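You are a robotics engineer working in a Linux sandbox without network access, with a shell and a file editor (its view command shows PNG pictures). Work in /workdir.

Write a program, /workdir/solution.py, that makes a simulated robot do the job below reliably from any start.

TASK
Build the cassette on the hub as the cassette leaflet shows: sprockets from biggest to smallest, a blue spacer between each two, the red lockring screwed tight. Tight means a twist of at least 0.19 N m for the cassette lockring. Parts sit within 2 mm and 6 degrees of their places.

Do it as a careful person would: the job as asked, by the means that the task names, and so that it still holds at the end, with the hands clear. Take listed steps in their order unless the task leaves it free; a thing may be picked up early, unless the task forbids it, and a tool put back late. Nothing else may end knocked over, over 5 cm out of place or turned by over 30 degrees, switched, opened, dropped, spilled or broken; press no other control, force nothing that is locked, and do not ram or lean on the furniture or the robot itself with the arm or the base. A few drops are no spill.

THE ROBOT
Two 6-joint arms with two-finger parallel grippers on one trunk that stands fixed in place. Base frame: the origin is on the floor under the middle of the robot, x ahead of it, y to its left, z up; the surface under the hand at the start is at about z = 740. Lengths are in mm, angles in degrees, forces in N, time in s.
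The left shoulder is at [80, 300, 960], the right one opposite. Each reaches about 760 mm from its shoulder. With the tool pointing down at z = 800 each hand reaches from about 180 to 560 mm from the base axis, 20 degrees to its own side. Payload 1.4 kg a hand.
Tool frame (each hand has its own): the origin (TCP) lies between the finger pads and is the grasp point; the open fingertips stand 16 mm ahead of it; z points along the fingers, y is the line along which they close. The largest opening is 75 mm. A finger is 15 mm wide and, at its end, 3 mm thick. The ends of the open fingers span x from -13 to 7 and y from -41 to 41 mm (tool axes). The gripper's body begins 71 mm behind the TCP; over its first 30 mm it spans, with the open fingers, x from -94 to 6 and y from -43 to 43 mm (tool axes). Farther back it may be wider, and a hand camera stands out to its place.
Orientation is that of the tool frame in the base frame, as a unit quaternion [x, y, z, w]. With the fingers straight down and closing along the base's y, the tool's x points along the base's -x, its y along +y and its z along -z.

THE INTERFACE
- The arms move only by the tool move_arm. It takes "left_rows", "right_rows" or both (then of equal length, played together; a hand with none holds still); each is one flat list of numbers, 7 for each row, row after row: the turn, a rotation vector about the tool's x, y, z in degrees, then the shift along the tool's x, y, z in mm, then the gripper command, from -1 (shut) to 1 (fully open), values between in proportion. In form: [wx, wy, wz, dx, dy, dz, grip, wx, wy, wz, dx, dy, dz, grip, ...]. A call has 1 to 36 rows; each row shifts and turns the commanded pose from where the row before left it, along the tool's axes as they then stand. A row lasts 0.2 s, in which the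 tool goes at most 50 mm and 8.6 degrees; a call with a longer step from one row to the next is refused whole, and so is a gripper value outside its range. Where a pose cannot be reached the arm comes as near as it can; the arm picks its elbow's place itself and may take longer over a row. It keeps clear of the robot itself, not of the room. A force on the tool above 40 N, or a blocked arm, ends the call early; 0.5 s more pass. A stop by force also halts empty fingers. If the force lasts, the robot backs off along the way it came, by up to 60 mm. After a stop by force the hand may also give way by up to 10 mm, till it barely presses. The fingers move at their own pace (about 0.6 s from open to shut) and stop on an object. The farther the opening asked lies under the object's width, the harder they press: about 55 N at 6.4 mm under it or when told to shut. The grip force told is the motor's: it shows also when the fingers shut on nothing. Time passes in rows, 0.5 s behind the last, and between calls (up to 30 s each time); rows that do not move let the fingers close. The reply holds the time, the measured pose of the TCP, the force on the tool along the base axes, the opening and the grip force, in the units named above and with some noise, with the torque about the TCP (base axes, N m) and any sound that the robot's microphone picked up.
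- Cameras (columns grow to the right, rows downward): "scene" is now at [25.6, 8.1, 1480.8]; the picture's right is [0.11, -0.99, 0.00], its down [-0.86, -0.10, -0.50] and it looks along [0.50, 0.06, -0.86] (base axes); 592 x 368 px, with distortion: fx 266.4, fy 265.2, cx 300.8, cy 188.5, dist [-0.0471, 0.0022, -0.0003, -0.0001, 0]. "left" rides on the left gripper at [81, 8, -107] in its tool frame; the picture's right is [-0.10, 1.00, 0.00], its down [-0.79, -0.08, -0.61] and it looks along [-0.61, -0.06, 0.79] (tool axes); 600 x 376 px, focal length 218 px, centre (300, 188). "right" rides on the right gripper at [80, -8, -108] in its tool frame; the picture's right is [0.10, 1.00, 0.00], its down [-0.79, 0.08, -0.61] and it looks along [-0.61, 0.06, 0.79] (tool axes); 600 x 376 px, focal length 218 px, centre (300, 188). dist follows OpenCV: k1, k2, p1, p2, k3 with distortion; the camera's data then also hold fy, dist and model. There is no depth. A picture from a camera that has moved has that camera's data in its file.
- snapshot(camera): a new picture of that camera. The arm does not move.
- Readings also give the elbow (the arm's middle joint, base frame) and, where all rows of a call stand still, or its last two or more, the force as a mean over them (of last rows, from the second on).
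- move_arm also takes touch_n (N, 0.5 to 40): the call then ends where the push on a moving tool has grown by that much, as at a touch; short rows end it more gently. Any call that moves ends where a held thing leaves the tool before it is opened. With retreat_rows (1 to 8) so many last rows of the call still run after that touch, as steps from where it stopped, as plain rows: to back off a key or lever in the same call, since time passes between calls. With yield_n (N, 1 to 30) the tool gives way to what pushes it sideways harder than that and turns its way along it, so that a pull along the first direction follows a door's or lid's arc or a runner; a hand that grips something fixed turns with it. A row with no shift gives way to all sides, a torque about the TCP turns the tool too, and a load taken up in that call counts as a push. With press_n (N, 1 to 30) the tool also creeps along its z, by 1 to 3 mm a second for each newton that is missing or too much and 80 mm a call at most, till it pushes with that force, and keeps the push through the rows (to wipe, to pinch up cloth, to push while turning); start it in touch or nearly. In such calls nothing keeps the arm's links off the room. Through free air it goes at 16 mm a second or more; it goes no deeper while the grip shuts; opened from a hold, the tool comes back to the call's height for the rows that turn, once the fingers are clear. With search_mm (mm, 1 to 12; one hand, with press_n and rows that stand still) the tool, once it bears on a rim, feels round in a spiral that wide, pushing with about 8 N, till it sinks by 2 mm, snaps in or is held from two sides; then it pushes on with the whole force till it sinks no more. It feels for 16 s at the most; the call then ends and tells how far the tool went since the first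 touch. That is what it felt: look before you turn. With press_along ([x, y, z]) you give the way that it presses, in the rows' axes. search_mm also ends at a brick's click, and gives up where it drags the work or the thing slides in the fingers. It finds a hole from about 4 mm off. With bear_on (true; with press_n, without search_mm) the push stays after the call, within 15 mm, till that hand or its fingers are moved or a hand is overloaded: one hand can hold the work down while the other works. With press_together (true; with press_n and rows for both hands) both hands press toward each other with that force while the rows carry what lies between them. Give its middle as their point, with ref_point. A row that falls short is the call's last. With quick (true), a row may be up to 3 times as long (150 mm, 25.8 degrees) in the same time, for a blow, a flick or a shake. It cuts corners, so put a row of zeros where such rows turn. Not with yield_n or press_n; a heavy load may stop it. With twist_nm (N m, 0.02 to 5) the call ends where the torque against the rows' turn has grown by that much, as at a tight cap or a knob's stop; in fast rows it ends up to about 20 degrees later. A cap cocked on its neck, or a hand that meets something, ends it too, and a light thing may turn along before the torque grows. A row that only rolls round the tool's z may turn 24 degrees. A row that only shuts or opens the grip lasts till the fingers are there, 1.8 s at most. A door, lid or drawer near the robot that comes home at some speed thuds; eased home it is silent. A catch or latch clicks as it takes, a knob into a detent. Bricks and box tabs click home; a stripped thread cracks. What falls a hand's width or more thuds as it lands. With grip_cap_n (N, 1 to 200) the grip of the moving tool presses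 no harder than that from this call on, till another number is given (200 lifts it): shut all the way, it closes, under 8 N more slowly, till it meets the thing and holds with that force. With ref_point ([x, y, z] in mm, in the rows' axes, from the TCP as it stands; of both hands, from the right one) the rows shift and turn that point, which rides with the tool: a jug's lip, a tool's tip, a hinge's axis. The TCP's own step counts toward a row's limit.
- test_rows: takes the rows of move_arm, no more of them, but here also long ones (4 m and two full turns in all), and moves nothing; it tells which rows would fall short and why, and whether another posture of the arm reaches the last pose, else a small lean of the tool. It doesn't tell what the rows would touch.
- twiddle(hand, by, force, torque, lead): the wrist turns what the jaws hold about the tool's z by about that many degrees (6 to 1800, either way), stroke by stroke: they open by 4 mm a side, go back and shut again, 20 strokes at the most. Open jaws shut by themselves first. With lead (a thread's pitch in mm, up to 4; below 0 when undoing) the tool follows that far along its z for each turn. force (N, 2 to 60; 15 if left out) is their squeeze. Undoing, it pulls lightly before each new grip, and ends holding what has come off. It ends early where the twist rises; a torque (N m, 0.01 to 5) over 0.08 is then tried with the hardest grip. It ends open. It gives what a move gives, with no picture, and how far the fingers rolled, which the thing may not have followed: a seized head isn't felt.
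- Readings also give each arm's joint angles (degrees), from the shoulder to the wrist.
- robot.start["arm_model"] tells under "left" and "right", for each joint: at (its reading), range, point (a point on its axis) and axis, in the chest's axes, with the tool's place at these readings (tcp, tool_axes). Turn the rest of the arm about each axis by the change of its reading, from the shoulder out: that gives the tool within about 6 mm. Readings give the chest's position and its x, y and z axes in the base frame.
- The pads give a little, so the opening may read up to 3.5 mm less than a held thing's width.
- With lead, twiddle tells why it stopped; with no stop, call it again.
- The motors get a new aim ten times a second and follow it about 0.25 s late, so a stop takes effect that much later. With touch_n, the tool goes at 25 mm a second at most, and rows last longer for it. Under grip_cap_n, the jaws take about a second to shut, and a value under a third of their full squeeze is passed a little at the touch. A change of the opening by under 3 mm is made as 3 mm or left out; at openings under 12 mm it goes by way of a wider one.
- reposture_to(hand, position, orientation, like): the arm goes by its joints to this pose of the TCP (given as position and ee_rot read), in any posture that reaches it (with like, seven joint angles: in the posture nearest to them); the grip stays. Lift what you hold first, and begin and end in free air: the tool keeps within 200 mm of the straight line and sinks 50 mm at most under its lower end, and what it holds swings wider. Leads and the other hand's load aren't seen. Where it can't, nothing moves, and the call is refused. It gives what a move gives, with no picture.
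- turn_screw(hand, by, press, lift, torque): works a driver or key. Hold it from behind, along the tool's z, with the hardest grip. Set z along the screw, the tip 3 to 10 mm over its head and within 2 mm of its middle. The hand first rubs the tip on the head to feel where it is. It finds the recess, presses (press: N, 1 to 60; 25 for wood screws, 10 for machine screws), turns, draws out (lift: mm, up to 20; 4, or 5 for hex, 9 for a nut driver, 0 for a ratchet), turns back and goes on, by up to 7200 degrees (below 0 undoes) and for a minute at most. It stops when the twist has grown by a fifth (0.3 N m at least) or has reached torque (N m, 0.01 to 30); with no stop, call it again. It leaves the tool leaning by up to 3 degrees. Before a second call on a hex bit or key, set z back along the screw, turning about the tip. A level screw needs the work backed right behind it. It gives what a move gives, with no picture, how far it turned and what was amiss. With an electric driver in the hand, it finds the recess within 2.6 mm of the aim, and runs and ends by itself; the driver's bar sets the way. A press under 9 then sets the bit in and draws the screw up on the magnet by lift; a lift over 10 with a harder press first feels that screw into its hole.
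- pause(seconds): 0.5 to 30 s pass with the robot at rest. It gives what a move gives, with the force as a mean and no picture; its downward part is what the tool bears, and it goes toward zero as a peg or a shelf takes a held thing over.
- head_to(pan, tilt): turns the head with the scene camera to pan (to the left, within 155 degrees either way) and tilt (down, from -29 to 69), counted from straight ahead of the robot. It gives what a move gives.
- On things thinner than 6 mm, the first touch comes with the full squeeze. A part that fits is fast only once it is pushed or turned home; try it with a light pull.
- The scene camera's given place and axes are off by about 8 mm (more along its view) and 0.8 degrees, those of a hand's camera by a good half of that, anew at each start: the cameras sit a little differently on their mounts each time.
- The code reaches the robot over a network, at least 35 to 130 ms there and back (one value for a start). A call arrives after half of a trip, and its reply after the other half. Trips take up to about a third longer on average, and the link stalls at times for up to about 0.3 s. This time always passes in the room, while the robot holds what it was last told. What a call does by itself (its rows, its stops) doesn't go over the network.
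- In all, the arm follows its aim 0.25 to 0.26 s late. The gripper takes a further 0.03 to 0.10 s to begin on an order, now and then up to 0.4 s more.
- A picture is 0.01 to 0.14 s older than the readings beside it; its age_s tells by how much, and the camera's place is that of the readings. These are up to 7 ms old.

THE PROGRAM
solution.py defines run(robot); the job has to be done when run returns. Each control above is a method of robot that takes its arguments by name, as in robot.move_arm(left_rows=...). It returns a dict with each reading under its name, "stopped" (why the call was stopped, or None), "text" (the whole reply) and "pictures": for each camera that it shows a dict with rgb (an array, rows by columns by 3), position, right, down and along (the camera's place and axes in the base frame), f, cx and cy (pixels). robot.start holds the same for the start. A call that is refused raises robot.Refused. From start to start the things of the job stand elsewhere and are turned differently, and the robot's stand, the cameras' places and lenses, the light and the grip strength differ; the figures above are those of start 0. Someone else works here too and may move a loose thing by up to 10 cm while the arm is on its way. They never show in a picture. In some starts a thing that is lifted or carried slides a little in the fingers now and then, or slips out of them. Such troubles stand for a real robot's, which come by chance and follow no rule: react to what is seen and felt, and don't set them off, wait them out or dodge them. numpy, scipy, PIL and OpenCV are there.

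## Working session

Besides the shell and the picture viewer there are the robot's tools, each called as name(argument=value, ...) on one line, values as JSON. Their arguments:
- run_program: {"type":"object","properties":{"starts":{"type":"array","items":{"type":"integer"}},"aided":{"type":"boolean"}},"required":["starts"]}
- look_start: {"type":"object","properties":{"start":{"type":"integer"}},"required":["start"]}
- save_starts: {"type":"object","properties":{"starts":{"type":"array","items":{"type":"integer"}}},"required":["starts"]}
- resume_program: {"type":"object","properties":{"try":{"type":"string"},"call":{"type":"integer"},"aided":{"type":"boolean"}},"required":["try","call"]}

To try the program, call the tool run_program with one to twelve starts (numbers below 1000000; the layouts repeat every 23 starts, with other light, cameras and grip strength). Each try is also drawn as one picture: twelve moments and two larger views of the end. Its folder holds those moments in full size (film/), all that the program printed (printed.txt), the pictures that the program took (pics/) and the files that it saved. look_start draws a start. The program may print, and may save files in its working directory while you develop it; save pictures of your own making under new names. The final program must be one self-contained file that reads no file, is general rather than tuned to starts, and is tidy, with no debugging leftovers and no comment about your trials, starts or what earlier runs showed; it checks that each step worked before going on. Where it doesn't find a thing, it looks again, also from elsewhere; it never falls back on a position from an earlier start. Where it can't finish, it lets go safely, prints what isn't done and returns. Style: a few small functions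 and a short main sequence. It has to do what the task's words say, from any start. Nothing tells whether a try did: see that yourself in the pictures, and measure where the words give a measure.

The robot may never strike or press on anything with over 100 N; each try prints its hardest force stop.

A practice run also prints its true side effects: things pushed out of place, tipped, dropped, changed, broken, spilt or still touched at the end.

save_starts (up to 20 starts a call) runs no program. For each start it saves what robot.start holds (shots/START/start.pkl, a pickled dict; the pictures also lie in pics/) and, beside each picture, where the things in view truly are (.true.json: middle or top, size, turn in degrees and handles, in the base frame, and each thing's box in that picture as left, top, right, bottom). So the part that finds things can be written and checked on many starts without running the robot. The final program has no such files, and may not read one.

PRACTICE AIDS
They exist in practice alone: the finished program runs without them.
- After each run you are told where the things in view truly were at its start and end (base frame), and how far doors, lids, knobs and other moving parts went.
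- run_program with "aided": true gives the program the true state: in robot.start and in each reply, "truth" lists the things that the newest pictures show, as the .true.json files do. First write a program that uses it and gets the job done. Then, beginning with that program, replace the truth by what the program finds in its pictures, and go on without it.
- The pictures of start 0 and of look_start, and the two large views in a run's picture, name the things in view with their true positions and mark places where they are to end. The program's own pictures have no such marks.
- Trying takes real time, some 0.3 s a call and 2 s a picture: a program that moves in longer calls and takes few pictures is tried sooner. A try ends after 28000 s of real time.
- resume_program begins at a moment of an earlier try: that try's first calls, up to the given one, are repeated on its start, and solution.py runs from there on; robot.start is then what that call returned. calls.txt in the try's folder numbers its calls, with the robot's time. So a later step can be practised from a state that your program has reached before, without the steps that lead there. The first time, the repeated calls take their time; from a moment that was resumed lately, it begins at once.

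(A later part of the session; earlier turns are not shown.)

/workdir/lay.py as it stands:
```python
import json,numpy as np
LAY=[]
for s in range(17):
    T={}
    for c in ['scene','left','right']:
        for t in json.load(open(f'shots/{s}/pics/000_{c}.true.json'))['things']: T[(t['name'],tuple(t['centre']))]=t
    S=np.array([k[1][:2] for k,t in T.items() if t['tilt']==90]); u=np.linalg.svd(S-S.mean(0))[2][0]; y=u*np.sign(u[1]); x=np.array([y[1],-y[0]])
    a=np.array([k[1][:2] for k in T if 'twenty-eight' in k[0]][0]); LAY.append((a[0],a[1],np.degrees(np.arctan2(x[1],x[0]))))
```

View /workdir/v/a.png

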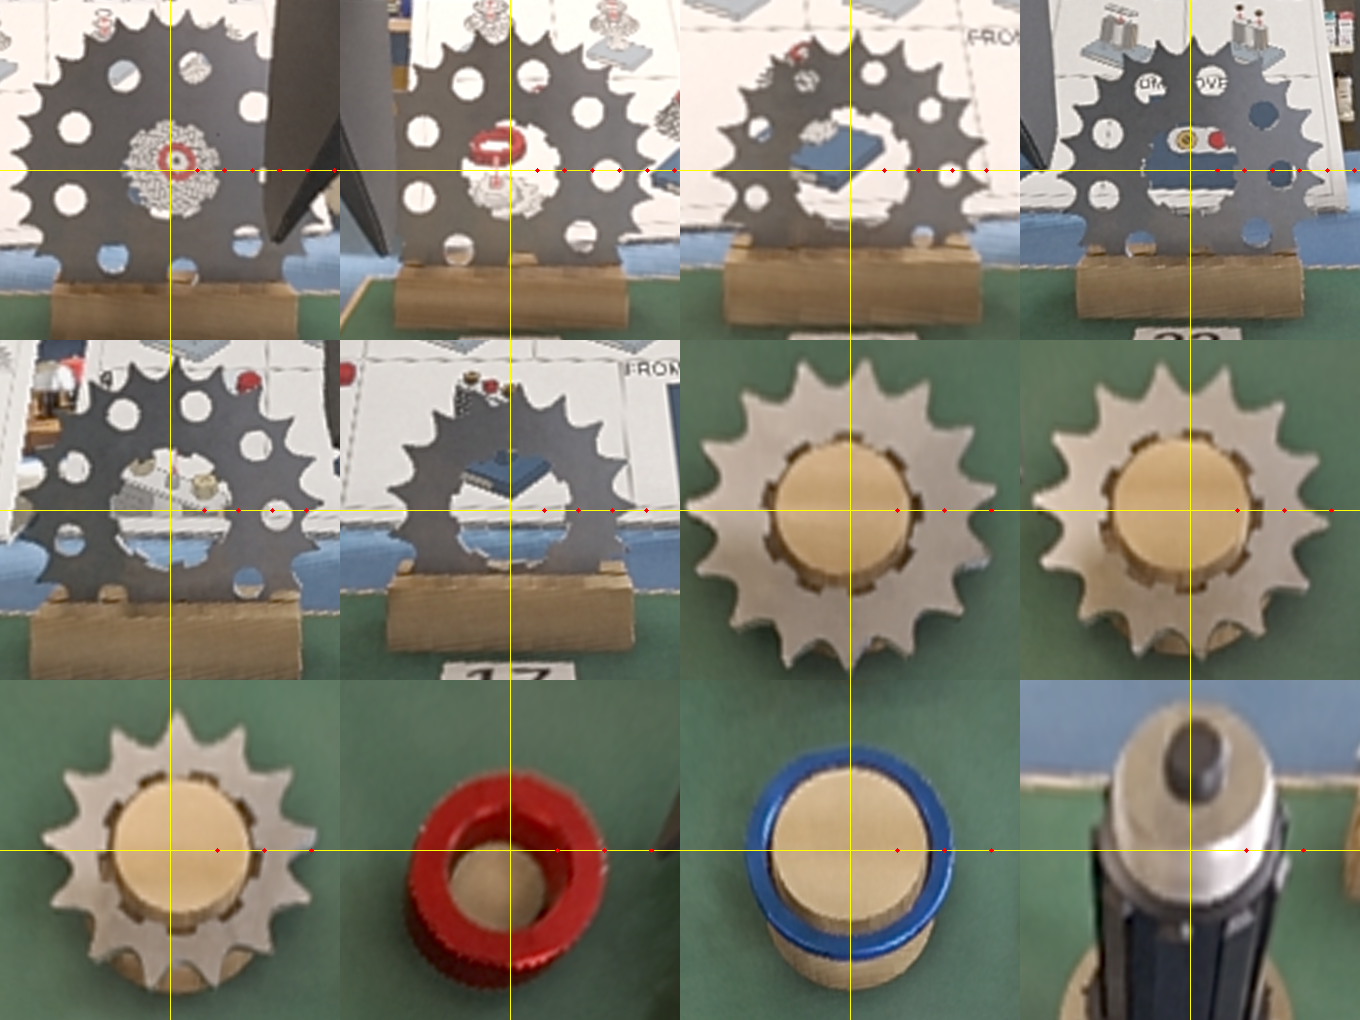

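```bash
cd /workdir && ls -la && cat base.py && cat ik.py && cat e3.py
```

```text
total 140
drwxr-xr-x  7 agent agent 4096 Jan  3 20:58 .
drwxr-xr-x 22 root  root  4096 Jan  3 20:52 ..
-rw-r--r--  1 agent agent 1252 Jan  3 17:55 arm.py
-rw-r--r--  1 agent agent 1334 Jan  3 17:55 arm2.py
-rw-r--r--  1 agent agent 1719 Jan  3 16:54 base.py
-rw-r--r--  1 agent agent 2233 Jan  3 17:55 bba.py
-rw-r--r--  1 agent agent 5231 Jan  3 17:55 bfit.py
-rw-r--r--  1 agent agent  969 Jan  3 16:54 e1.py
-rw-r--r--  1 agent agent 1653 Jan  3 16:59 e2.py
-rw-r--r--  1 agent agent 1918 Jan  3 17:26 e3.py
-rw-r--r--  1 agent agent 2916 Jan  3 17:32 geo.py
-rw-r--r--  1 agent agent 5334 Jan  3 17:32 gfit.py
-rw-r--r--  1 agent agent 3360 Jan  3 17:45 gfit2.py
-rw-r--r--  1 agent agent 1004 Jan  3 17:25 ik.py
-rw-r--r--  1 agent agent 1199 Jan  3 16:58 kin.py
-rw-r--r--  1 agent agent  488 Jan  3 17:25 lay.py
drwxr-xr-x  2 agent agent 4096 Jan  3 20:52 pics
drwxr-xr-x  8 agent agent 4096 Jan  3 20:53 runs
-rw-r--r--  1 agent agent  445 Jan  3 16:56 sheet.py
drwxr-xr-x 19 agent agent 4096 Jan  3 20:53 shots
-rw-r--r--  1 agent agent 4641 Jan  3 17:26 solution.py
drwxr-xr-x  3 agent agent 4096 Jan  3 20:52 start0
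-rw-r--r--  1 agent agent  807 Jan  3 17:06 t.py
-rw-r--r--  1 agent agent 2006 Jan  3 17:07 t2.py
-rw-r--r--  1 agent agent  901 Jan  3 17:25 t3.py
-rw-r--r--  1 agent agent 1410 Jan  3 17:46 t4.py
-rw-r--r--  1 agent agent 1019 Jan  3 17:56 t5.py
-rw-r--r--  1 agent agent 2351 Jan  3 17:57 t6.py
-rw-r--r--  1 agent agent 2751 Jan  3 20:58 t7.py
drwxr-xr-x  2 agent agent 4096 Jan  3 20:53 v
-rw-r--r--  1 agent agent  231 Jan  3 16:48 zoom.py
import numpy as np, cv2, pickle
from scipy.spatial.transform import Rotation as Rot
np.set_printoptions(precision=2,suppress=True,linewidth=200)
def pose(r,h): return np.array(r[h+'_position']),Rot.from_quat(r[h+'_ee_rot']).as_matrix()
def frame(z,y):
    z=np.array(z,float);z/=np.linalg.norm(z);y=np.array(y,float);y-=z*(y@z);y/=np.linalg.norm(y)
    return np.stack([np.cross(y,z),y,z],1)
def rz(a): return Rot.from_euler('z',a,degrees=True).as_matrix()
def ry(a): return Rot.from_euler('y',a,degrees=True).as_matrix()
def rx(a): return Rot.from_euler('x',a,degrees=True).as_matrix()
DOWN=frame([0,0,-1],[0,1,0])
class Arm:
    def __init__(s,robot,h):
        s.robot,s.h=robot,h; s.r=robot.start; s.p,s.R=pose(s.r,h); s.g=1.
    def rows(s,p,R,step=40,ang=8,g=None):
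        g=s.g if g is None else g
        rv=Rot.from_matrix(s.R.T@R).as_rotvec(degrees=True)
        n=int(max(1,np.ceil(np.linalg.norm(p-s.p)/step),np.ceil(np.linalg.norm(rv)/ang)))
        out=[];Rc=s.R
        for i in range(n):
            out.append(list(rv/n)+list(Rc.T@(p-s.p)/n)+[g]); Rc=Rc@Rot.from_rotvec(rv/n,degrees=True).as_matrix()
        return out
    def go(s,p,R=None,step=40,g=None,still=0,**kw):
        p=np.array(p,float);R=s.R if R is None else R
        if g is not None: s.g=g
        rows=s.rows(p,R,step)+[[0]*6+[s.g]]*still
        for i in range(0,len(rows),36):
            s.r=s.robot.move_arm(**{s.h+'_rows':[float(v) for r in rows[i:i+36] for v in r]},**kw)
        s.p,s.R=p,R
        q,Q=pose(s.r,s.h)
        print(s.h,'cmd',p,'err',q-p,'rot',Rot.from_matrix(Q@R.T).as_rotvec(degrees=True),'F',s.r[s.h+'_contact_force'],s.r['stopped'],s.r[s.h+'_joint angles'],list(s.r.get('pictures',{})))
        return s.r
LIM=np.array([[-148,173],[-88,118],[2,175],[-88,88],[2,178],[-118,118.]])
def ik(h,p,R):
    s=1 if h=='left' else -1
    p=np.asarray(p,float); z=R[...,:,2]; x=R[...,:,0]
    W=p-166.1*z-44*x-[60,300*s,960]
    az=np.arctan2(W[...,1],W[...,0]); c,sn=np.cos(az),np.sin(az)
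    zr=z[...,0]*c+z[...,1]*sn; zt=-z[...,0]*sn+z[...,1]*c
    th=np.arctan2(-z[...,2],zr); yaw=np.arcsin(np.clip(zt,-1,1))
    r=np.hypot(W[...,0],W[...,1])-20-74*np.cos(th); u=W[...,2]+74*np.sin(th)
    d=np.hypot(r,u); A,Bq=264.,252.24
    bend=np.arccos(np.clip((d*d-A*A-Bq*Bq)/(2*A*Bq),-1,1))
    q2=np.arctan2(r,u)-np.arctan2(Bq*np.sin(bend),A+Bq*np.cos(bend))
    q3=bend+np.radians(13.76); q4=th-q2-q3+np.pi/2
    x0=np.stack([-np.sin(th)*c,-np.sin(th)*sn,-np.cos(th)],-1)
    roll=np.arctan2((np.cross(x0,x)*z).sum(-1),(x0*x).sum(-1))
    q=np.degrees(np.stack([-s*az,q2,q3,q4,np.pi/2+s*yaw,-s*roll],-1))
    margin=np.minimum(np.minimum(q-LIM[:,0],LIM[:,1]-q)[...,[0,1,3,4,5]].min(-1),(A+Bq-d))
    return q,margin,A+Bq-d
def run(robot):
    T={t['name']:np.array(t['centre']) for t in robot.start['truth']}
    a=T['twenty-eight tooth sprocket'];y=a-T['twenty-one tooth sprocket'];yaw=np.degrees(np.arctan2(-y[0],y[1]))
    Rb=rz(yaw);o=np.array([a[0],a[1],0])
    log=[]
    def go(A,p,az,tilt,snap=True,R=None):
        p=o+Rb@np.array(p,float);R=Rb@rz(az)@DOWN@ry(-tilt) if R is None else Rb@R
        q,m,d=ik(A.h,p,R)
        if m<3: print('skip',p,m);return
        A.go(p,R,still=2,step=30)
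        if snap: r=robot.snapshot(camera=A.h); log.append((A.h,dict(r)))
    for h,s in (('left',1),('right',-1)):
        A=Arm(robot,h); home=(A.p.copy(),A.R.copy())
        go(A,[-200,-114+s*250,960],0,15)
        for p,az,t in [([-125,-114+s*10,935],-s*35,25),([-135,-114+s*5,935],s*5,25),([-125,-114+s*10,935],-s*85,25),([-110,-114+s*0,925],-s*60,40),([-165,-114+s*40,935],-s*35,15),([-165,-114+s*150,935],-s*35,15)]: go(A,p,az,t)
        if h=='left':
            L=[([-114,85,850],0,15),([-114,85,800],0,20),([-114,10,800],-20,20),([-114,174,800],0,20),([-114,266,800],0,20),([-114,266,800],-50,20),([-160,200,800],30,15),([-100,240,830],0,40),([-70,245,830],0,45),([-70,126,820],0,45),([-70,10,830],0,45),([-120,126,930],0,15)]
        else:
            L=[([-151,-320,850],0,15),([-151,-250,800],20,20),([-151,-320,800],0,20),([-151,-395,800],0,20),([-151,-470,800],0,20),([-151,-400,800],50,20),([-160,-400,800],-30,15),([-76,-470,800],0,30),([-70,-459,830],0,45),([-70,-336,820],0,45),([-70,-225,830],10,45),([-120,-330,930],0,15)]
        for p,az,t in L: go(A,p,az,t)
        for sg in (1,-1):
            go(A,[-60,126 if s>0 else -336,900],0,0,R=ry(-15)@frame([0,0,-1],[sg,0,0]))
            go(A,[-120,126 if s>0 else -336,900],0,15,False)
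        for g in (0.3,-.3,-1,1):
            A.go(A.p,g=g,still=5); log.append((h,dict(robot.snapshot(camera=h))))
        A.go(*home)
    pickle.dump((log,o,yaw),open('log.pkl','wb'))
```

```bash
cd /workdir && cat geo.py && cat bfit.py && cat bba.py && cat t7.py && cat t6.py
```

```text
from base import *
import json
from scipy.ndimage import map_coordinates
from scipy.optimize import least_squares
def load(path):
    j=json.load(open(path[:-4]+'.json')); j['rgb']=cv2.imread(path)[:,:,::-1].copy(); return j
def T_(R,p):
    T=np.eye(4);T[:3,:3]=R;T[:3,3]=p;return T
def camT(j): return T_(Rot.from_matrix(np.array([j['right'],j['down'],j['along']]).T).as_matrix(),j['position'])
def ap(T,P): return P@T[:3,:3].T+T[:3,3]
def proj(j,T,P):
    q=(P-T[:3,3])@T[:3,:3]; return q[...,:2]/q[...,2:]*j['f']+[j['cx']-.5,j['cy']-.5]
def ray(j,T,uv):
    uv=np.atleast_2d(uv); d=np.c_[(uv-[j['cx']-.5,j['cy']-.5])/j['f'],np.ones(len(uv))]; return d@T[:3,:3].T
def onz(j,T,uv,z):
    d=ray(j,T,uv); return T[:3,3]+d*((z-T[2,3])/d[:,2])[:,None]
def dT(x): return T_(Rot.from_rotvec(x[:3],degrees=True).as_matrix(),x[3:])
def circ(c,r,n=48,a0=0,a1=360):
    a=np.radians(np.linspace(a0,a1,n,endpoint=False)); return np.array(c,float)+r*np.c_[np.cos(a),np.sin(a),0*a]
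def draw(j,curves,T,s=3,box=None,flip=True,gamma=.7):
    im=cv2.resize((255*(j['rgb'][:,:,::-1]/255.)**gamma).astype(np.uint8),None,fx=s,fy=s,interpolation=cv2.INTER_CUBIC)
    for P in curves:
        for u in (proj(j,T,P)+.5)*s-.5:
            if np.abs(u).max()<1e4: cv2.circle(im,(int(round(u[0]*8)),int(round(u[1]*8))),8,(0,255,255) ,-1,cv2.LINE_AA,3)
    if box: im=im[box[1]*s:box[3]*s,box[0]*s:box[2]*s]
    return im[::-1,::-1].copy() if flip else im
def seek(img,uv,n,reach,w=None,prior=1.0):
    s=np.arange(-reach-1,reach+1.01,.5,dtype=np.float32)
    p=(uv[:,None]+s[None,:,None]*n[:,None]).astype(np.float32)
    prof=cv2.remap(img,p[...,0],p[...,1],cv2.INTER_CUBIC,borderMode=cv2.BORDER_REPLICATE)
    g=prof[:,2:]-prof[:,:-2]; s=s[1:-1]
    g=np.linalg.norm(g,axis=-1) if w is None else (g*w[:,None]).sum(-1)
    pk=(g[:,1:-1]>=g[:,2:])&(g[:,1:-1]>=g[:,:-2])
    sc=np.where(pk,g[:,1:-1],0)*np.exp(-.5*(s[1:-1]/(reach*prior))**2)
    k=sc.argmax(1)+1;i=np.arange(len(k));a,b,c=g[i,k-1],g[i,k],g[i,k+1]
    d=s[k]+.25*(a-c)/np.minimum(a-2*b+c,-1e-6)
    ok=(sc.max(1)>0)&(uv[:,0]>2)&(uv[:,1]>2)&(uv[:,0]<img.shape[1]-3)&(uv[:,1]<img.shape[0]-3)
    return np.where(ok,d,0),np.where(ok,b,0)
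def prep(rgb): return cv2.GaussianBlur(rgb.astype(np.float32),(0,0),.6)
def tensor(img,blur):
    gx=cv2.Sobel(img,-1,1,0)/8;gy=cv2.Sobel(img,-1,0,1)/8
    J=np.stack([(gx*gx).sum(-1),(gx*gy).sum(-1),(gy*gy).sum(-1)],-1)
    m=J[...,0]+J[...,2]; J=J/(m+40)[...,None]
    return cv2.GaussianBlur(J,(0,0),blur)
def escore(J,uv,n):
    h,w=J.shape[:2];x=np.rint(uv[...,0]).astype(int);y=np.rint(uv[...,1]).astype(int)
    ok=(x>=0)&(y>=0)&(x<w)&(y<h);v=J[y.clip(0,h-1),x.clip(0,w-1)]
    c,s=n[...,0],n[...,1]
    return (((v[...,0]-v[...,2])*(c*c-s*s)+4*v[...,1]*c*s)*ok).mean(-1)
def normals(j,T,P,D):
    uv=proj(j,T,P);t=proj(j,T,P+.1*D)-uv;t/=np.linalg.norm(t,axis=-1,keepdims=True)+1e-12
    return uv,np.stack([t[...,1],-t[...,0]],-1)
from geo import *
exec(open('ik.py').read())
M0=np.array([[-0.0971, -0.7871, -0.6092, 80.7484], [0.9953, -0.0763, -0.0601, 8.0599], [0.0009, -0.6121, 0.7908, -108.6761], [0.0, 0.0, 0.0, 1.0]]);MR=np.array([[0.0981, -0.7868, -0.6094, 79.6123], [0.9952, 0.0779, 0.0596, -8.1665], [0.0006, -0.6123, 0.7906, -108.0615], [0.0, 0.0, 0.0, 1.0]])
for M in (M0,MR): M[:3,:3]=Rot.from_matrix(M[:3,:3]).as_matrix()
MOUNT={'left':M0,'right':MR}
GC=pickle.load(open('v/grip2.pkl','rb'))[1]
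def seg(a,b,step):
    a,b=np.array(a,float),np.array(b,float);L=np.linalg.norm(b-a);n=step if isinstance(step,int) else max(1,round(L/step))
    return np.c_[a+((np.arange(n)+.5)/n)[:,None]*(b-a),np.tile((b-a)/L,(n,1))]
def ring(c,r,n=24):
    a=np.arange(n)*2*np.pi/n;return np.c_[np.array(c)+r*np.c_[np.cos(a),np.sin(a),0*a],-np.sin(a),np.cos(a),0*a]
def box(x0,x1,y0,y1,z,n):
    c=[(x0,y0,z),(x1,y0,z),(x1,y1,z),(x0,y1,z)];return np.vstack([seg(c[i],c[(i+1)%4],n[i%2]) for i in range(4)])
SY=[0,248,-459,-218,126,-336];FY=[174.1,266.1,84.6]
SP=[(x,y) for x in(-76,-151) for y in(-244.5,-319.5,-394.5,-469.5)]
p0=dict(z=750,lx=-26,fx=-163,lw=17,lh=10,x0=-182,x1=30,y0=-535,y1=307,sx=-10,pz=765.5,pr=16.5,sr=21.5,sz=764.5,fz=765,fr=15.5,ffx=-113.7,f0=174.1,f1=266.1,f2=84.6,ly=0)
def bmodel(p):
    globals().update(zip(p0,p));FY=[f0,f1,f2]
    L=[box(lx-lh,lx+lh,y+ly-lw,y+ly+lw,z+.3,(3,5)) for y in SY]+[box(fx-lh,fx+lh,y-lw,y+lw,z+.3,(3,5)) for y in FY]
    Bd=box(x0,x1,y0,y1,z,(14,50));Bd[:,3:]*=-1
    S=[seg((sx,y+30,z),(sx,y-30,z),5) for y in SY]
    Pg=[ring((x,y,pz),pr,16) for x,y in SP]; Fg=[ring((ffx,y,fz),fr,16) for y in FY]
    Rg=[ring((x,y,sz),sr,16) for x,y in SP]
    parts=[np.vstack(L),Bd,np.vstack(S),np.vstack(Pg),np.vstack(Fg),np.vstack(Rg)]
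    return np.vstack(parts),np.concatenate([[i]*len(a) for i,a in enumerate(parts)])
def green(img):
    s=img.sum(-1)+30;return np.clip(((img[...,1]-np.maximum(img[...,0],img[...,2]*.9))/s-.015)/.04,0,1).astype(np.float32)
def gmask(j,M,w=75):
    m=np.zeros((376,600),np.uint8)
    for s in(-1,1):
        P=np.array([(6,37,17),(6,41,17),(-7,37,17),(6,61,-52),(6,62,-70),(-60,38,-42),(-94,37,-70),(6,37,-70)])*[1,s,1]+[0,s*(w-75)/2,0]
        cv2.fillConvexPoly(m,cv2.convexHull(proj(j,M,P).astype(np.int32)),1)
    P=np.array([(x,y,z) for x in(8,-94) for y in(-50,50) for z in(-66,-95)]+[(-44,y,-150) for y in(-25,25)])[:8]
    u=proj(j,M,P);u=np.vstack([u,[u[:,0].min(),376],[u[:,0].max(),376]])
    cv2.fillConvexPoly(m,cv2.convexHull(u.astype(np.int32)),1)
    return cv2.dilate(m,np.ones((7,7)))
def look(a,uv):
    return cv2.remap(a,uv[...,0].astype(np.float32).reshape(len(uv),-1),uv[...,1].astype(np.float32).reshape(len(uv),-1),cv2.INTER_LINEAR).reshape(uv.shape[:-1]+a.shape[2:])
def measure(j,T,Cv,kind,reach):
    uv,n=normals(j,T,Cv[:,:3],Cv[:,3:]);front=((Cv[:,:3]-T[:3,3])@T[:3,2])>30
    uv[~front]=-10
    w=np.where((kind<3)[:,None],[.6,.6,.5],np.where((kind<5)[:,None],[.8,.5,-.2],[-.3,0,.9])).astype(np.float32)
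    d,g=seek(j['img'],uv,n,reach,w);t=uv+d[:,None]*n
    wt=np.clip(g/20,0,1)*(look(j['mask'],uv)==0)*np.where(kind<3,look(j['green'],t-3*n)>.5,1)
    return t,n,wt*(kind!=4)
def refine(j,T0,Cv,kind,x,reaches,sig):
    for reach in reaches:
        t,n,wt=measure(j,T0@dT(x),Cv,kind,reach)
        for it in range(3):
            f=lambda x:((proj(j,T0@dT(x),Cv[:,:3])-t)*n).sum(1)
            r=f(x);Jm=np.stack([(f(x+.01*e)-r)/.01 for e in np.eye(6)],1);W=wt/(1+(r/(.25*reach))**2)**2
            x=x-np.linalg.solve(Jm.T@(Jm*W[:,None])+np.diag(1/sig**2),Jm.T@(W*r)+x/sig**2)
    return x,((np.abs(f(x))<1)*wt).sum(),(wt>0).sum()
def coarse(j,T0,Cv,kind):
    c=Cv[(kind<3)|(kind==5)];G=cv2.GaussianBlur(j['green'],(0,0),3);best=[]
    for rz_ in(-3,0,3):
      for dz in(-15,0,15):
        T=T0@dT(np.array([0,0,rz_,0,0,dz]));q=(c[:,:3]-T[:3,3])@T[:3,:3];ok=q[:,2]>40
        uv,n=normals(j,T,c[ok,:3],c[ok,3:]);A=np.array([(a,b,0) for a in np.arange(-10,10.1,.8) for b in np.arange(-8,8.1,.8)])
        Q=np.einsum('nk,akl->anl',q[ok],Rot.from_rotvec(A,degrees=True).as_matrix());U=Q[...,:2]/Q[...,2:]*j['f']+[299.5,187.5]
        ins=(U[...,0]>4)&(U[...,0]<595)&(U[...,1]>4)&(U[...,1]<371)&(look(j['mask'],U)==0)
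        sc=((look(G,U-3*n)-look(G,U+3*n))*ins).sum(1);k=sc.argmax();best.append((sc[k],np.r_[A[k,:2],rz_,0,0,dz]))
    best.sort(key=lambda b:-b[0]);return [b[1] for b in best[:4]]
if __name__=='__main__':
    p=np.array(list(p0.values()),float);Cv,kind=bmodel(p);data=[]
    exec(open('lay.py').read())
    for s in(0,4,6):
        log=pickle.load(open(f'runs/006_start{s}/log.pkl','rb'))[0];B=T_(rz(LAY[s][2]),[LAY[s][0],LAY[s][1],0])
        for k,(h,r) in enumerate(log):
            if k%25>20: continue
            j=r['pictures'][h];M=MOUNT[h]@dT(GC[2*s+(h=='right')]);Tt=camT(j)@np.linalg.inv(MOUNT[h])
            j['img']=prep(j['rgb']);j['green']=green(j['img']);j['mask']=gmask(j,M);T0=np.linalg.inv(B)@Tt@M
            R=[refine(j,T0,Cv,kind,x,(8,5,4,3,2),np.array([4,4,3,15,15,15.])) for x in coarse(j,T0,Cv,kind)]
            x,sc,nn=max(R,key=lambda r:r[1]);data.append(dict(s=s,h=h,j=j,T=T0@dT(x),Tt=Tt,M=M,B=B,sc=sc,nn=nn))
            if s==0:print(k,x,int(sc),nn)
    pickle.dump(data,open('v/bdata.pkl','wb'))
from bfit import *
data=pickle.load(open('v/bdata.pkl','rb'));p=np.array(list(p0.values()),float);pp=p.copy()
keys=sorted({(d['s'],d['h']) for d in data});NP=len(p);g=np.r_[p,np.zeros(3*len(keys))]
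def pj(d,g,Cv,x):
    k=NP+3*keys.index((d['s'],d['h']));j={'f':217.6+g[k],'cx':300+g[k+1],'cy':188+g[k+2]}
    return proj(j,d['T']@dT(x),Cv[:,:3]),j
for reach in(4,3,2,2,1.5):
    Cv,kind=bmodel(g[:NP]);H=np.zeros((len(g),)*2);b=np.zeros(len(g));keep=[];CV=[bmodel((g+.01*e)[:NP])[0] for e in np.eye(len(g))];rs=[]
    for d in data:
        d['j'].update(pj(d,g,Cv,np.zeros(6))[1]);t,n,wt=measure(d['j'],d['T'],Cv,kind,reach)
        f=lambda g,C,x:((pj(d,g,C,x)[0]-t)*n).sum(1);z6=np.zeros(6);r=f(g,Cv,z6)
        A=np.stack([(f(g+.01*e,C,z6)-r)/.01 for e,C in zip(np.eye(len(g)),CV)],1);Bm=np.stack([(f(g,Cv,.01*e)-r)/.01 for e in np.eye(6)],1)
        W=wt/(1+(r/(.3*reach))**2)**2;Vi=np.linalg.inv(Bm.T@(Bm*W[:,None])+1e-3*np.eye(6));U=A.T@(Bm*W[:,None]);v=Bm.T@(W*r)
        H+=A.T@(A*W[:,None])-U@Vi@U.T;b+=A.T@(W*r)-U@Vi@v;keep.append((Vi,U,v));rs.append(np.c_[r,wt,kind])
    pr=np.full(len(g),.01);pr[NP:]=1e6;pr[16:20]=1e4;pr[list(p0).index('sz')]=1e4
    dg=-np.linalg.solve(H+np.diag(pr),b+pr*(g-np.r_[pp,np.zeros(3*len(keys))]));g+=dg
    for d,(Vi,U,v) in zip(data,keep): d['T']=d['T']@dT(-Vi@(v+U.T@dg))
    rs=np.vstack(rs);print([round(float(np.median(np.abs(rs[(rs[:,1]>.5)&(rs[:,2]==k),0]))),2) for k in range(6)])
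print({k:round(float(v),2) for k,v in zip(p0,g)});print(keys,g[NP:].reshape(-1,3))
pickle.dump((data,g),open('v/bdata2.pkl','wb'))
ims=[]
for i in(1,2,3,4):
    d=data[i];j=d['j'];c=np.array([-125,-114,0.]);v=(c-d['T'][:3,3])*[1,1,0];v/=np.linalg.norm(v);u=np.array([v[1],-v[0],0])
    Z,U=np.meshgrid(np.arange(925,745,-.2),np.arange(-35,35,.2),indexing='ij');uv=proj(j,d['T'],c+U[...,None]*u+Z[...,None]*[0,0,1]).astype(np.float32)
    im=cv2.remap((255*(j['rgb'][:,:,::-1]/255)**.6).astype(np.uint8),uv[...,0],uv[...,1],cv2.INTER_CUBIC)
    for z in range(920,745,-10): cv2.putText(im,f'-{z}',(0,(925-z)*5+3),0,.35,(0,255,255))
    for k in range(-30,31,10): cv2.line(im,((k+35)*5,0),((k+35)*5,900),(0,255,255) if k==0 else (90,140,140))
    ims.append(im)
cv2.imwrite('v/a.png',np.hstack(ims))
from bfit import *
data,g=pickle.load(open('v/bdata2.pkl','rb'))
Cv,kind=bmodel(g[:len(p0)])
for i,d in enumerate(data):
    R=[refine(d['j'],d['T'],Cv,kind,np.array([0,0,0,a,0,0.]),(6,4,3,2,1.5),np.array([4,4,3,15,15,15.])) for a in(0,-2,2)]
    x,sc,nn=max(R,key=lambda r:r[1]);d['T']=d['T']@dT(x)
    if np.abs(x).max()>1 or sc<.75*nn:print(i,x,int(sc),nn,int(R[0][1]))
pickle.dump((data,g),open('v/bdata3.pkl','wb'))
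h0=dict(x=-125,y=-114.7,yaw=0,jx=46.5,jy=59,jz=773.5,lz=790,lr=27.7,uz=842,ur=27.7,tz=896,tr=13,az=900,ar=4.7,cz=842,cr=20.5,bz=886,br=13,ub=839,lb=787,jox=0)
def hmodel(p,cam):
    globals().update({'_'+k:v for k,v in zip(h0,p)});T=T_(rz(_yaw),[_x,_y,0]);c=ap(np.linalg.inv(T),cam);v=c[:2]/np.linalg.norm(c[:2])
    def arc(z,r,n,lo,hi):
        C=ring((0,0,z),r,n);f=C[:,:2]@v/r;return C,(f>=lo)&(f<=hi)
    L=[(box(_jox-_jx,_jox+_jx,-_jy,_jy,_jz,(10,12)),np.ones(44,bool)),arc(_lz,_lr,48,-.3,.2),arc(_uz,_ur,48,-.6,.1),arc(_tz,_tr,32,-1,.1),arc(_az,_ar,16,-1,.1),arc(_tz,_ar,16,.1,1),arc(_cz,_cr,32,.1,1),arc(_bz,_br,32,.2,1),arc(_ub,_ur,48,.3,1),arc(_lz,_lr,48,.3,1),arc(_uz,_ur,48,.3,1)]
    C=np.vstack([l[0] for l in L]);return ap(T,C[:,:3]),C[:,3:]@T[:3,:3].T,np.concatenate([l[1] for l in L]),np.concatenate([[i]*len(l[0]) for i,l in enumerate(L)])
p=np.array(list(h0.values()),float);D=[data[o+k] for o in(0,42,84) for k in(1,2,3,4,5,22,23,24,25,26)]
for reach in(2,2,1.5,1.5):
    obs=[]
    for d in D:
        P,Dd,ok,kd=hmodel(p,d['T'][:3,3]);uv,n=normals(d['j'],d['T'],P,Dd);dd,gg=seek(d['j']['img'],uv,n,reach);obs.append((uv+dd[:,None]*n,n,np.clip(gg/20,0,1)*ok*(look(d['j']['mask'],uv)==0)))
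    f=lambda y:np.array([((proj(d['j'],d['T'],hmodel(y,d['T'][:3,3])[0])-t)*n).sum(1)*w for d,(t,n,w) in zip(D,obs)])
    p=least_squares(lambda y:np.r_[f(y).ravel(),(y-p)*.05],p,loss='cauchy',f_scale=.4).x
print({k:round(float(v),2) for k,v in zip(h0,p)});r=f(p);W=np.array([o[2] for o in obs]);print([round(float(np.median(np.abs(r[:,kd==k][W[:,kd==k]>.5]))),2) for k in range(kd.max()+1)])
ims=[]
for d in [D[i] for i in(0,1,3,5,8)]:
    P,_,ok,_=hmodel(p,d['T'][:3,3]);c=proj(d['j'],d['T'],np.array([-125,-114,850.])).astype(int);ims.append(cv2.resize(draw(d['j'],[P[ok]],d['T'],s=4,box=(c[0]-45,max(0,c[1]-80),c[0]+45,max(0,c[1]-80)+160)),(280,498),interpolation=cv2.INTER_AREA))
row=[]
for d in [D[i] for i in(0,3,8,13,18)]:
    A,Z=np.meshgrid(np.radians(np.arange(0,360,.25))[:1400],np.arange(890,868,-.2));uv=proj(d['j'],d['T'],np.stack([p[0]+17*np.cos(A),p[1]+17*np.sin(A),Z],-1))
    im=(255*(look(d['j']['img'],uv)[:,:,::-1]/255)**.4).astype(np.uint8).copy()
    for a in range(10,360,40): cv2.line(im,(a*4,80),(a*4,110),(0,255,255))
    row.append(im)
cv2.imwrite('v/a.png',np.vstack([np.hstack(ims)]+row))
from bfit import *
data,g=pickle.load(open('v/bdata2.pkl','rb'))
def polar(d,T,rr,n=720):
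    a=np.arange(n)*2*np.pi/n;P=np.stack([rr[:,None]*np.cos(a),rr[:,None]*np.sin(a),0*rr[:,None]*a],-1)
    return look(d['j']['img'],proj(d['j'],d['T'],ap(T,P))),a
RS=np.array([[0,0,-1],[-1,0,0],[0,1,0.]])
def outline(N,ph,root,tip,pw,ts=(-.75,-.5,-.2,.2,.5,.75)):
    R=6.35/np.sin(np.pi/N);t=np.array(ts)[None];f=lambda t:(R+root+(tip-root)*np.abs(t)**pw)[...,None]*np.stack([np.cos(a:=np.radians(ph)+(np.arange(N)[:,None]+.5+t/2)*2*np.pi/N),np.sin(a),0*a],-1)
    P=f(t).reshape(-1,3);D=f(t+.01).reshape(-1,3)-P;return np.c_[P,D/np.linalg.norm(D,axis=1)[:,None]]
def bore(ph,ri,ro,w):
    L=[]
    for k in range(9):
        Q=rz(ph+40*k);Q2=rz(ph+40*k+20)
        L+=[np.r_[Q@[ro,0,0],Q@[0,1,0]],np.r_[Q2@[ri,0,0],Q2@[0,1,0]]]+[np.r_[Q@[(ri+ro)/2-.2,s*w,0],Q@[1,0,0]] for s in(1,-1)]
    return np.array(L)
def holes(ph,R,r): return np.vstack([ring(rz(ph+40*k)@[R,0,0],r,8) for k in range(9)])
for N,I,c in[(28,[17],(-1,0,811)),(25,[15,14],(-1,248,805)),(19,[16],(-1,126,793)),(23,[36],(-1,-459,801)),(21,[38],(-1,-218,797)),(17,[37],(-1,-336,789)),(15,[10],(-113.7,174.1,764)),(14,[11,12],(-113.7,266.1,764)),(13,[8,9],(-113.7,84.6,764))]:
  for i in [k+o for k in I[:1] for o in(0,42,84)]:
    d=data[i];T=T_(RS if N>15 else np.eye(3),c);R=6.35/np.sin(np.pi/N)
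    def phase(r,k):
        v,a=polar(d,T,np.array(r));ref=np.median(polar(d,T,np.array([19.5,20.]))[0].reshape(-1,3),0);v=np.linalg.norm(v-ref,axis=-1).clip(0,60).mean(0)
        return np.degrees(np.angle((v*np.exp(1j*k*a)).sum()))/k
    tp=phase([R-1.5,R],N)+180/N;nph=phase([16.5,17.2],9);HR=(R+18)/2;hp=phase([HR],9)
    x=np.array([0,0,tp,-3.9,2.8,2.3,nph,16,18,2.8,hp,HR,5 if N>19 else 3.5])
    def mod(x):
        C=np.vstack([outline(N,*x[2:6]),bore(*x[6:10])]+([holes(*x[10:13])] if N>17 else []));P=ap(T,C[:,:3]+[x[0],x[1],0]);return P,C[:,3:]@T[:3,:3].T
    for reach in(3,2,2,1.5):
        P,D=mod(x);uv,n=normals(d['j'],d['T'],P,D);dd,gg=seek(d['j']['img'],uv,n,reach);t=uv+dd[:,None]*n;w=np.clip(gg/25,0,1)*(look(d['j']['mask'],uv)==0)*((P[:,2]>773)|(N<16))
        s=least_squares(lambda y:np.r_[((proj(d['j'],d['T'],mod(y)[0])-t)*n).sum(1)*w,(y-x)*.05],x,loss='cauchy',f_scale=.4);x=s.x
    x[2]%=360/N;x[6]%=40;x[10]%=40;print(N,x.round(1),np.median(np.abs(s.fun)).round(2))
```

```bash
cd /workdir && sed -i 's/^p0=dict(.*/p0=dict(z=752.05,lx=-29.3,fx=-164,lw=17.3,lh=9.25,x0=-182.9,x1=29.9,y0=-536.1,y1=307,sx=-10.8,pz=765.56,pr=16.06,sr=22.2,sz=764.5,fz=765,fr=15.5,ffx=-113.7,f0=174.1,f1=266.1,f2=84.6,ly=-.4)/' bfit.py && time python3 bfit.py | tail -3 && time python3 bba.py && time python3 t7.py; ls -la v
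```

```text
43 [-1.81  0.04 -0.95  1.81 -1.84 -4.55] 261 276
44 [-0.7   1.79  0.19 -4.21 -0.12 -6.13] 208 218
45 [ 0.06 -1.   -1.33  1.34  2.68 -3.85] 238 269
[0.13, 0.1, 0.18, 0.2, nan, 0.27]
[0.14, 0.11, 0.19, 0.2, nan, 0.27]
[0.14, 0.11, 0.18, 0.19, nan, 0.26]
[0.13, 0.1, 0.17, 0.18, nan, 0.27]
[0.13, 0.1, 0.17, 0.18, nan, 0.26]
{'z': 752.07, 'lx': -29.33, 'fx': -163.97, 'lw': 17.3, 'lh': 9.21, 'x0': -182.9, 'x1': 29.87, 'y0': -536.17, 'y1': 306.93, 'sx': -10.82, 'pz': 765.57, 'pr': 16.04, 'sr': 22.23, 'sz': 764.5, 'fz': 765.0, 'fr': 15.5, 'ffx': -113.7, 'f0': 174.1, 'f1': 266.1, 'f2': 84.6, 'ly': -0.47}
[(0, 'left'), (0, 'right'), (4, 'left'), (4, 'right'), (6, 'left'), (6, 'right')] [[-0. -0.  0.]
 [-0.  0.  0.]
 [-0. -0. -0.]
 [-0.  0.  0.]
 [-0. -0.  0.]
 [-0.  0.  0.]]
13 [ 0.02  0.73  0.28 -5.28 -0.04 -3.54] 82 89 70
92 [-0.42  0.44  0.25 -5.67 -1.16  0.04] 85 96 75
94 [-0.67  0.36  0.18 -2.84 -2.21  0.8 ] 89 101 89
96 [-0.    0.04  0.07 -3.09  2.12  3.33] 173 191 149
125 [-0.04  0.02  0.03 -0.15 -0.25 -0.02] 159 216 159
{'x': -125.68, 'y': -114.76, 'yaw': 0.01, 'jx': 47.8, 'jy': 59.85, 'jz': 771.11, 'lz': 790.25, 'lr': 27.26, 'uz': 842.63, 'ur': 27.18, 'tz': 895.88, 'tr': 12.08, 'az': 899.58, 'ar': 4.4, 'cz': 841.91, 'cr': 20.58, 'bz': 888.23, 'br': 12.95, 'ub': 840.09, 'lb': 787.0, 'jox': -0.36}
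[0.21, 0.21, 0.19, 0.33, 0.5, 0.3, 0.3, 0.35, 0.49, 0.23, 0.41]
total 1668928
drwxr-xr-x 2 agent agent      4096 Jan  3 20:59 .
drwxr-xr-x 7 agent agent      4096 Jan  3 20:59 ..
-rw-r--r-- 1 agent agent   1500644 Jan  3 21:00 a.png
-rw-r--r-- 1 agent agent   1488899 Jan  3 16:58 b.png
-rw-r--r-- 1 agent agent 568647590 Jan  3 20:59 bdata.pkl
-rw-r--r-- 1 agent agent 568651751 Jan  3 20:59 bdata2.pkl
-rw-r--r-- 1 agent agent 568651785 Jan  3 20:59 bdata3.pkl
-rw-r--r-- 1 agent agent       786 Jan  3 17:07 cams.pkl
-rw-r--r-- 1 agent agent      3166 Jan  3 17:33 grip.pkl
-rw-r--r-- 1 agent agent      1977 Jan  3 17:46 grip2.pkl
real	0m24.730s
user	0m24.134s
sys	0m2.615s
numpy/_core/fromnumeric.py:3860: RuntimeWarning: Mean of empty slice.
  return _methods._mean(a, axis=axis, dtype=dtype,
numpy/_core/_methods.py:144: RuntimeWarning: invalid value encountered in scalar divide
  ret = ret.dtype.type(ret / rcount)

real	0m3.293s
user	0m2.680s
sys	0m0.821s

real	0m16.882s
user	0m20.132s
sys	0m0.908s
```

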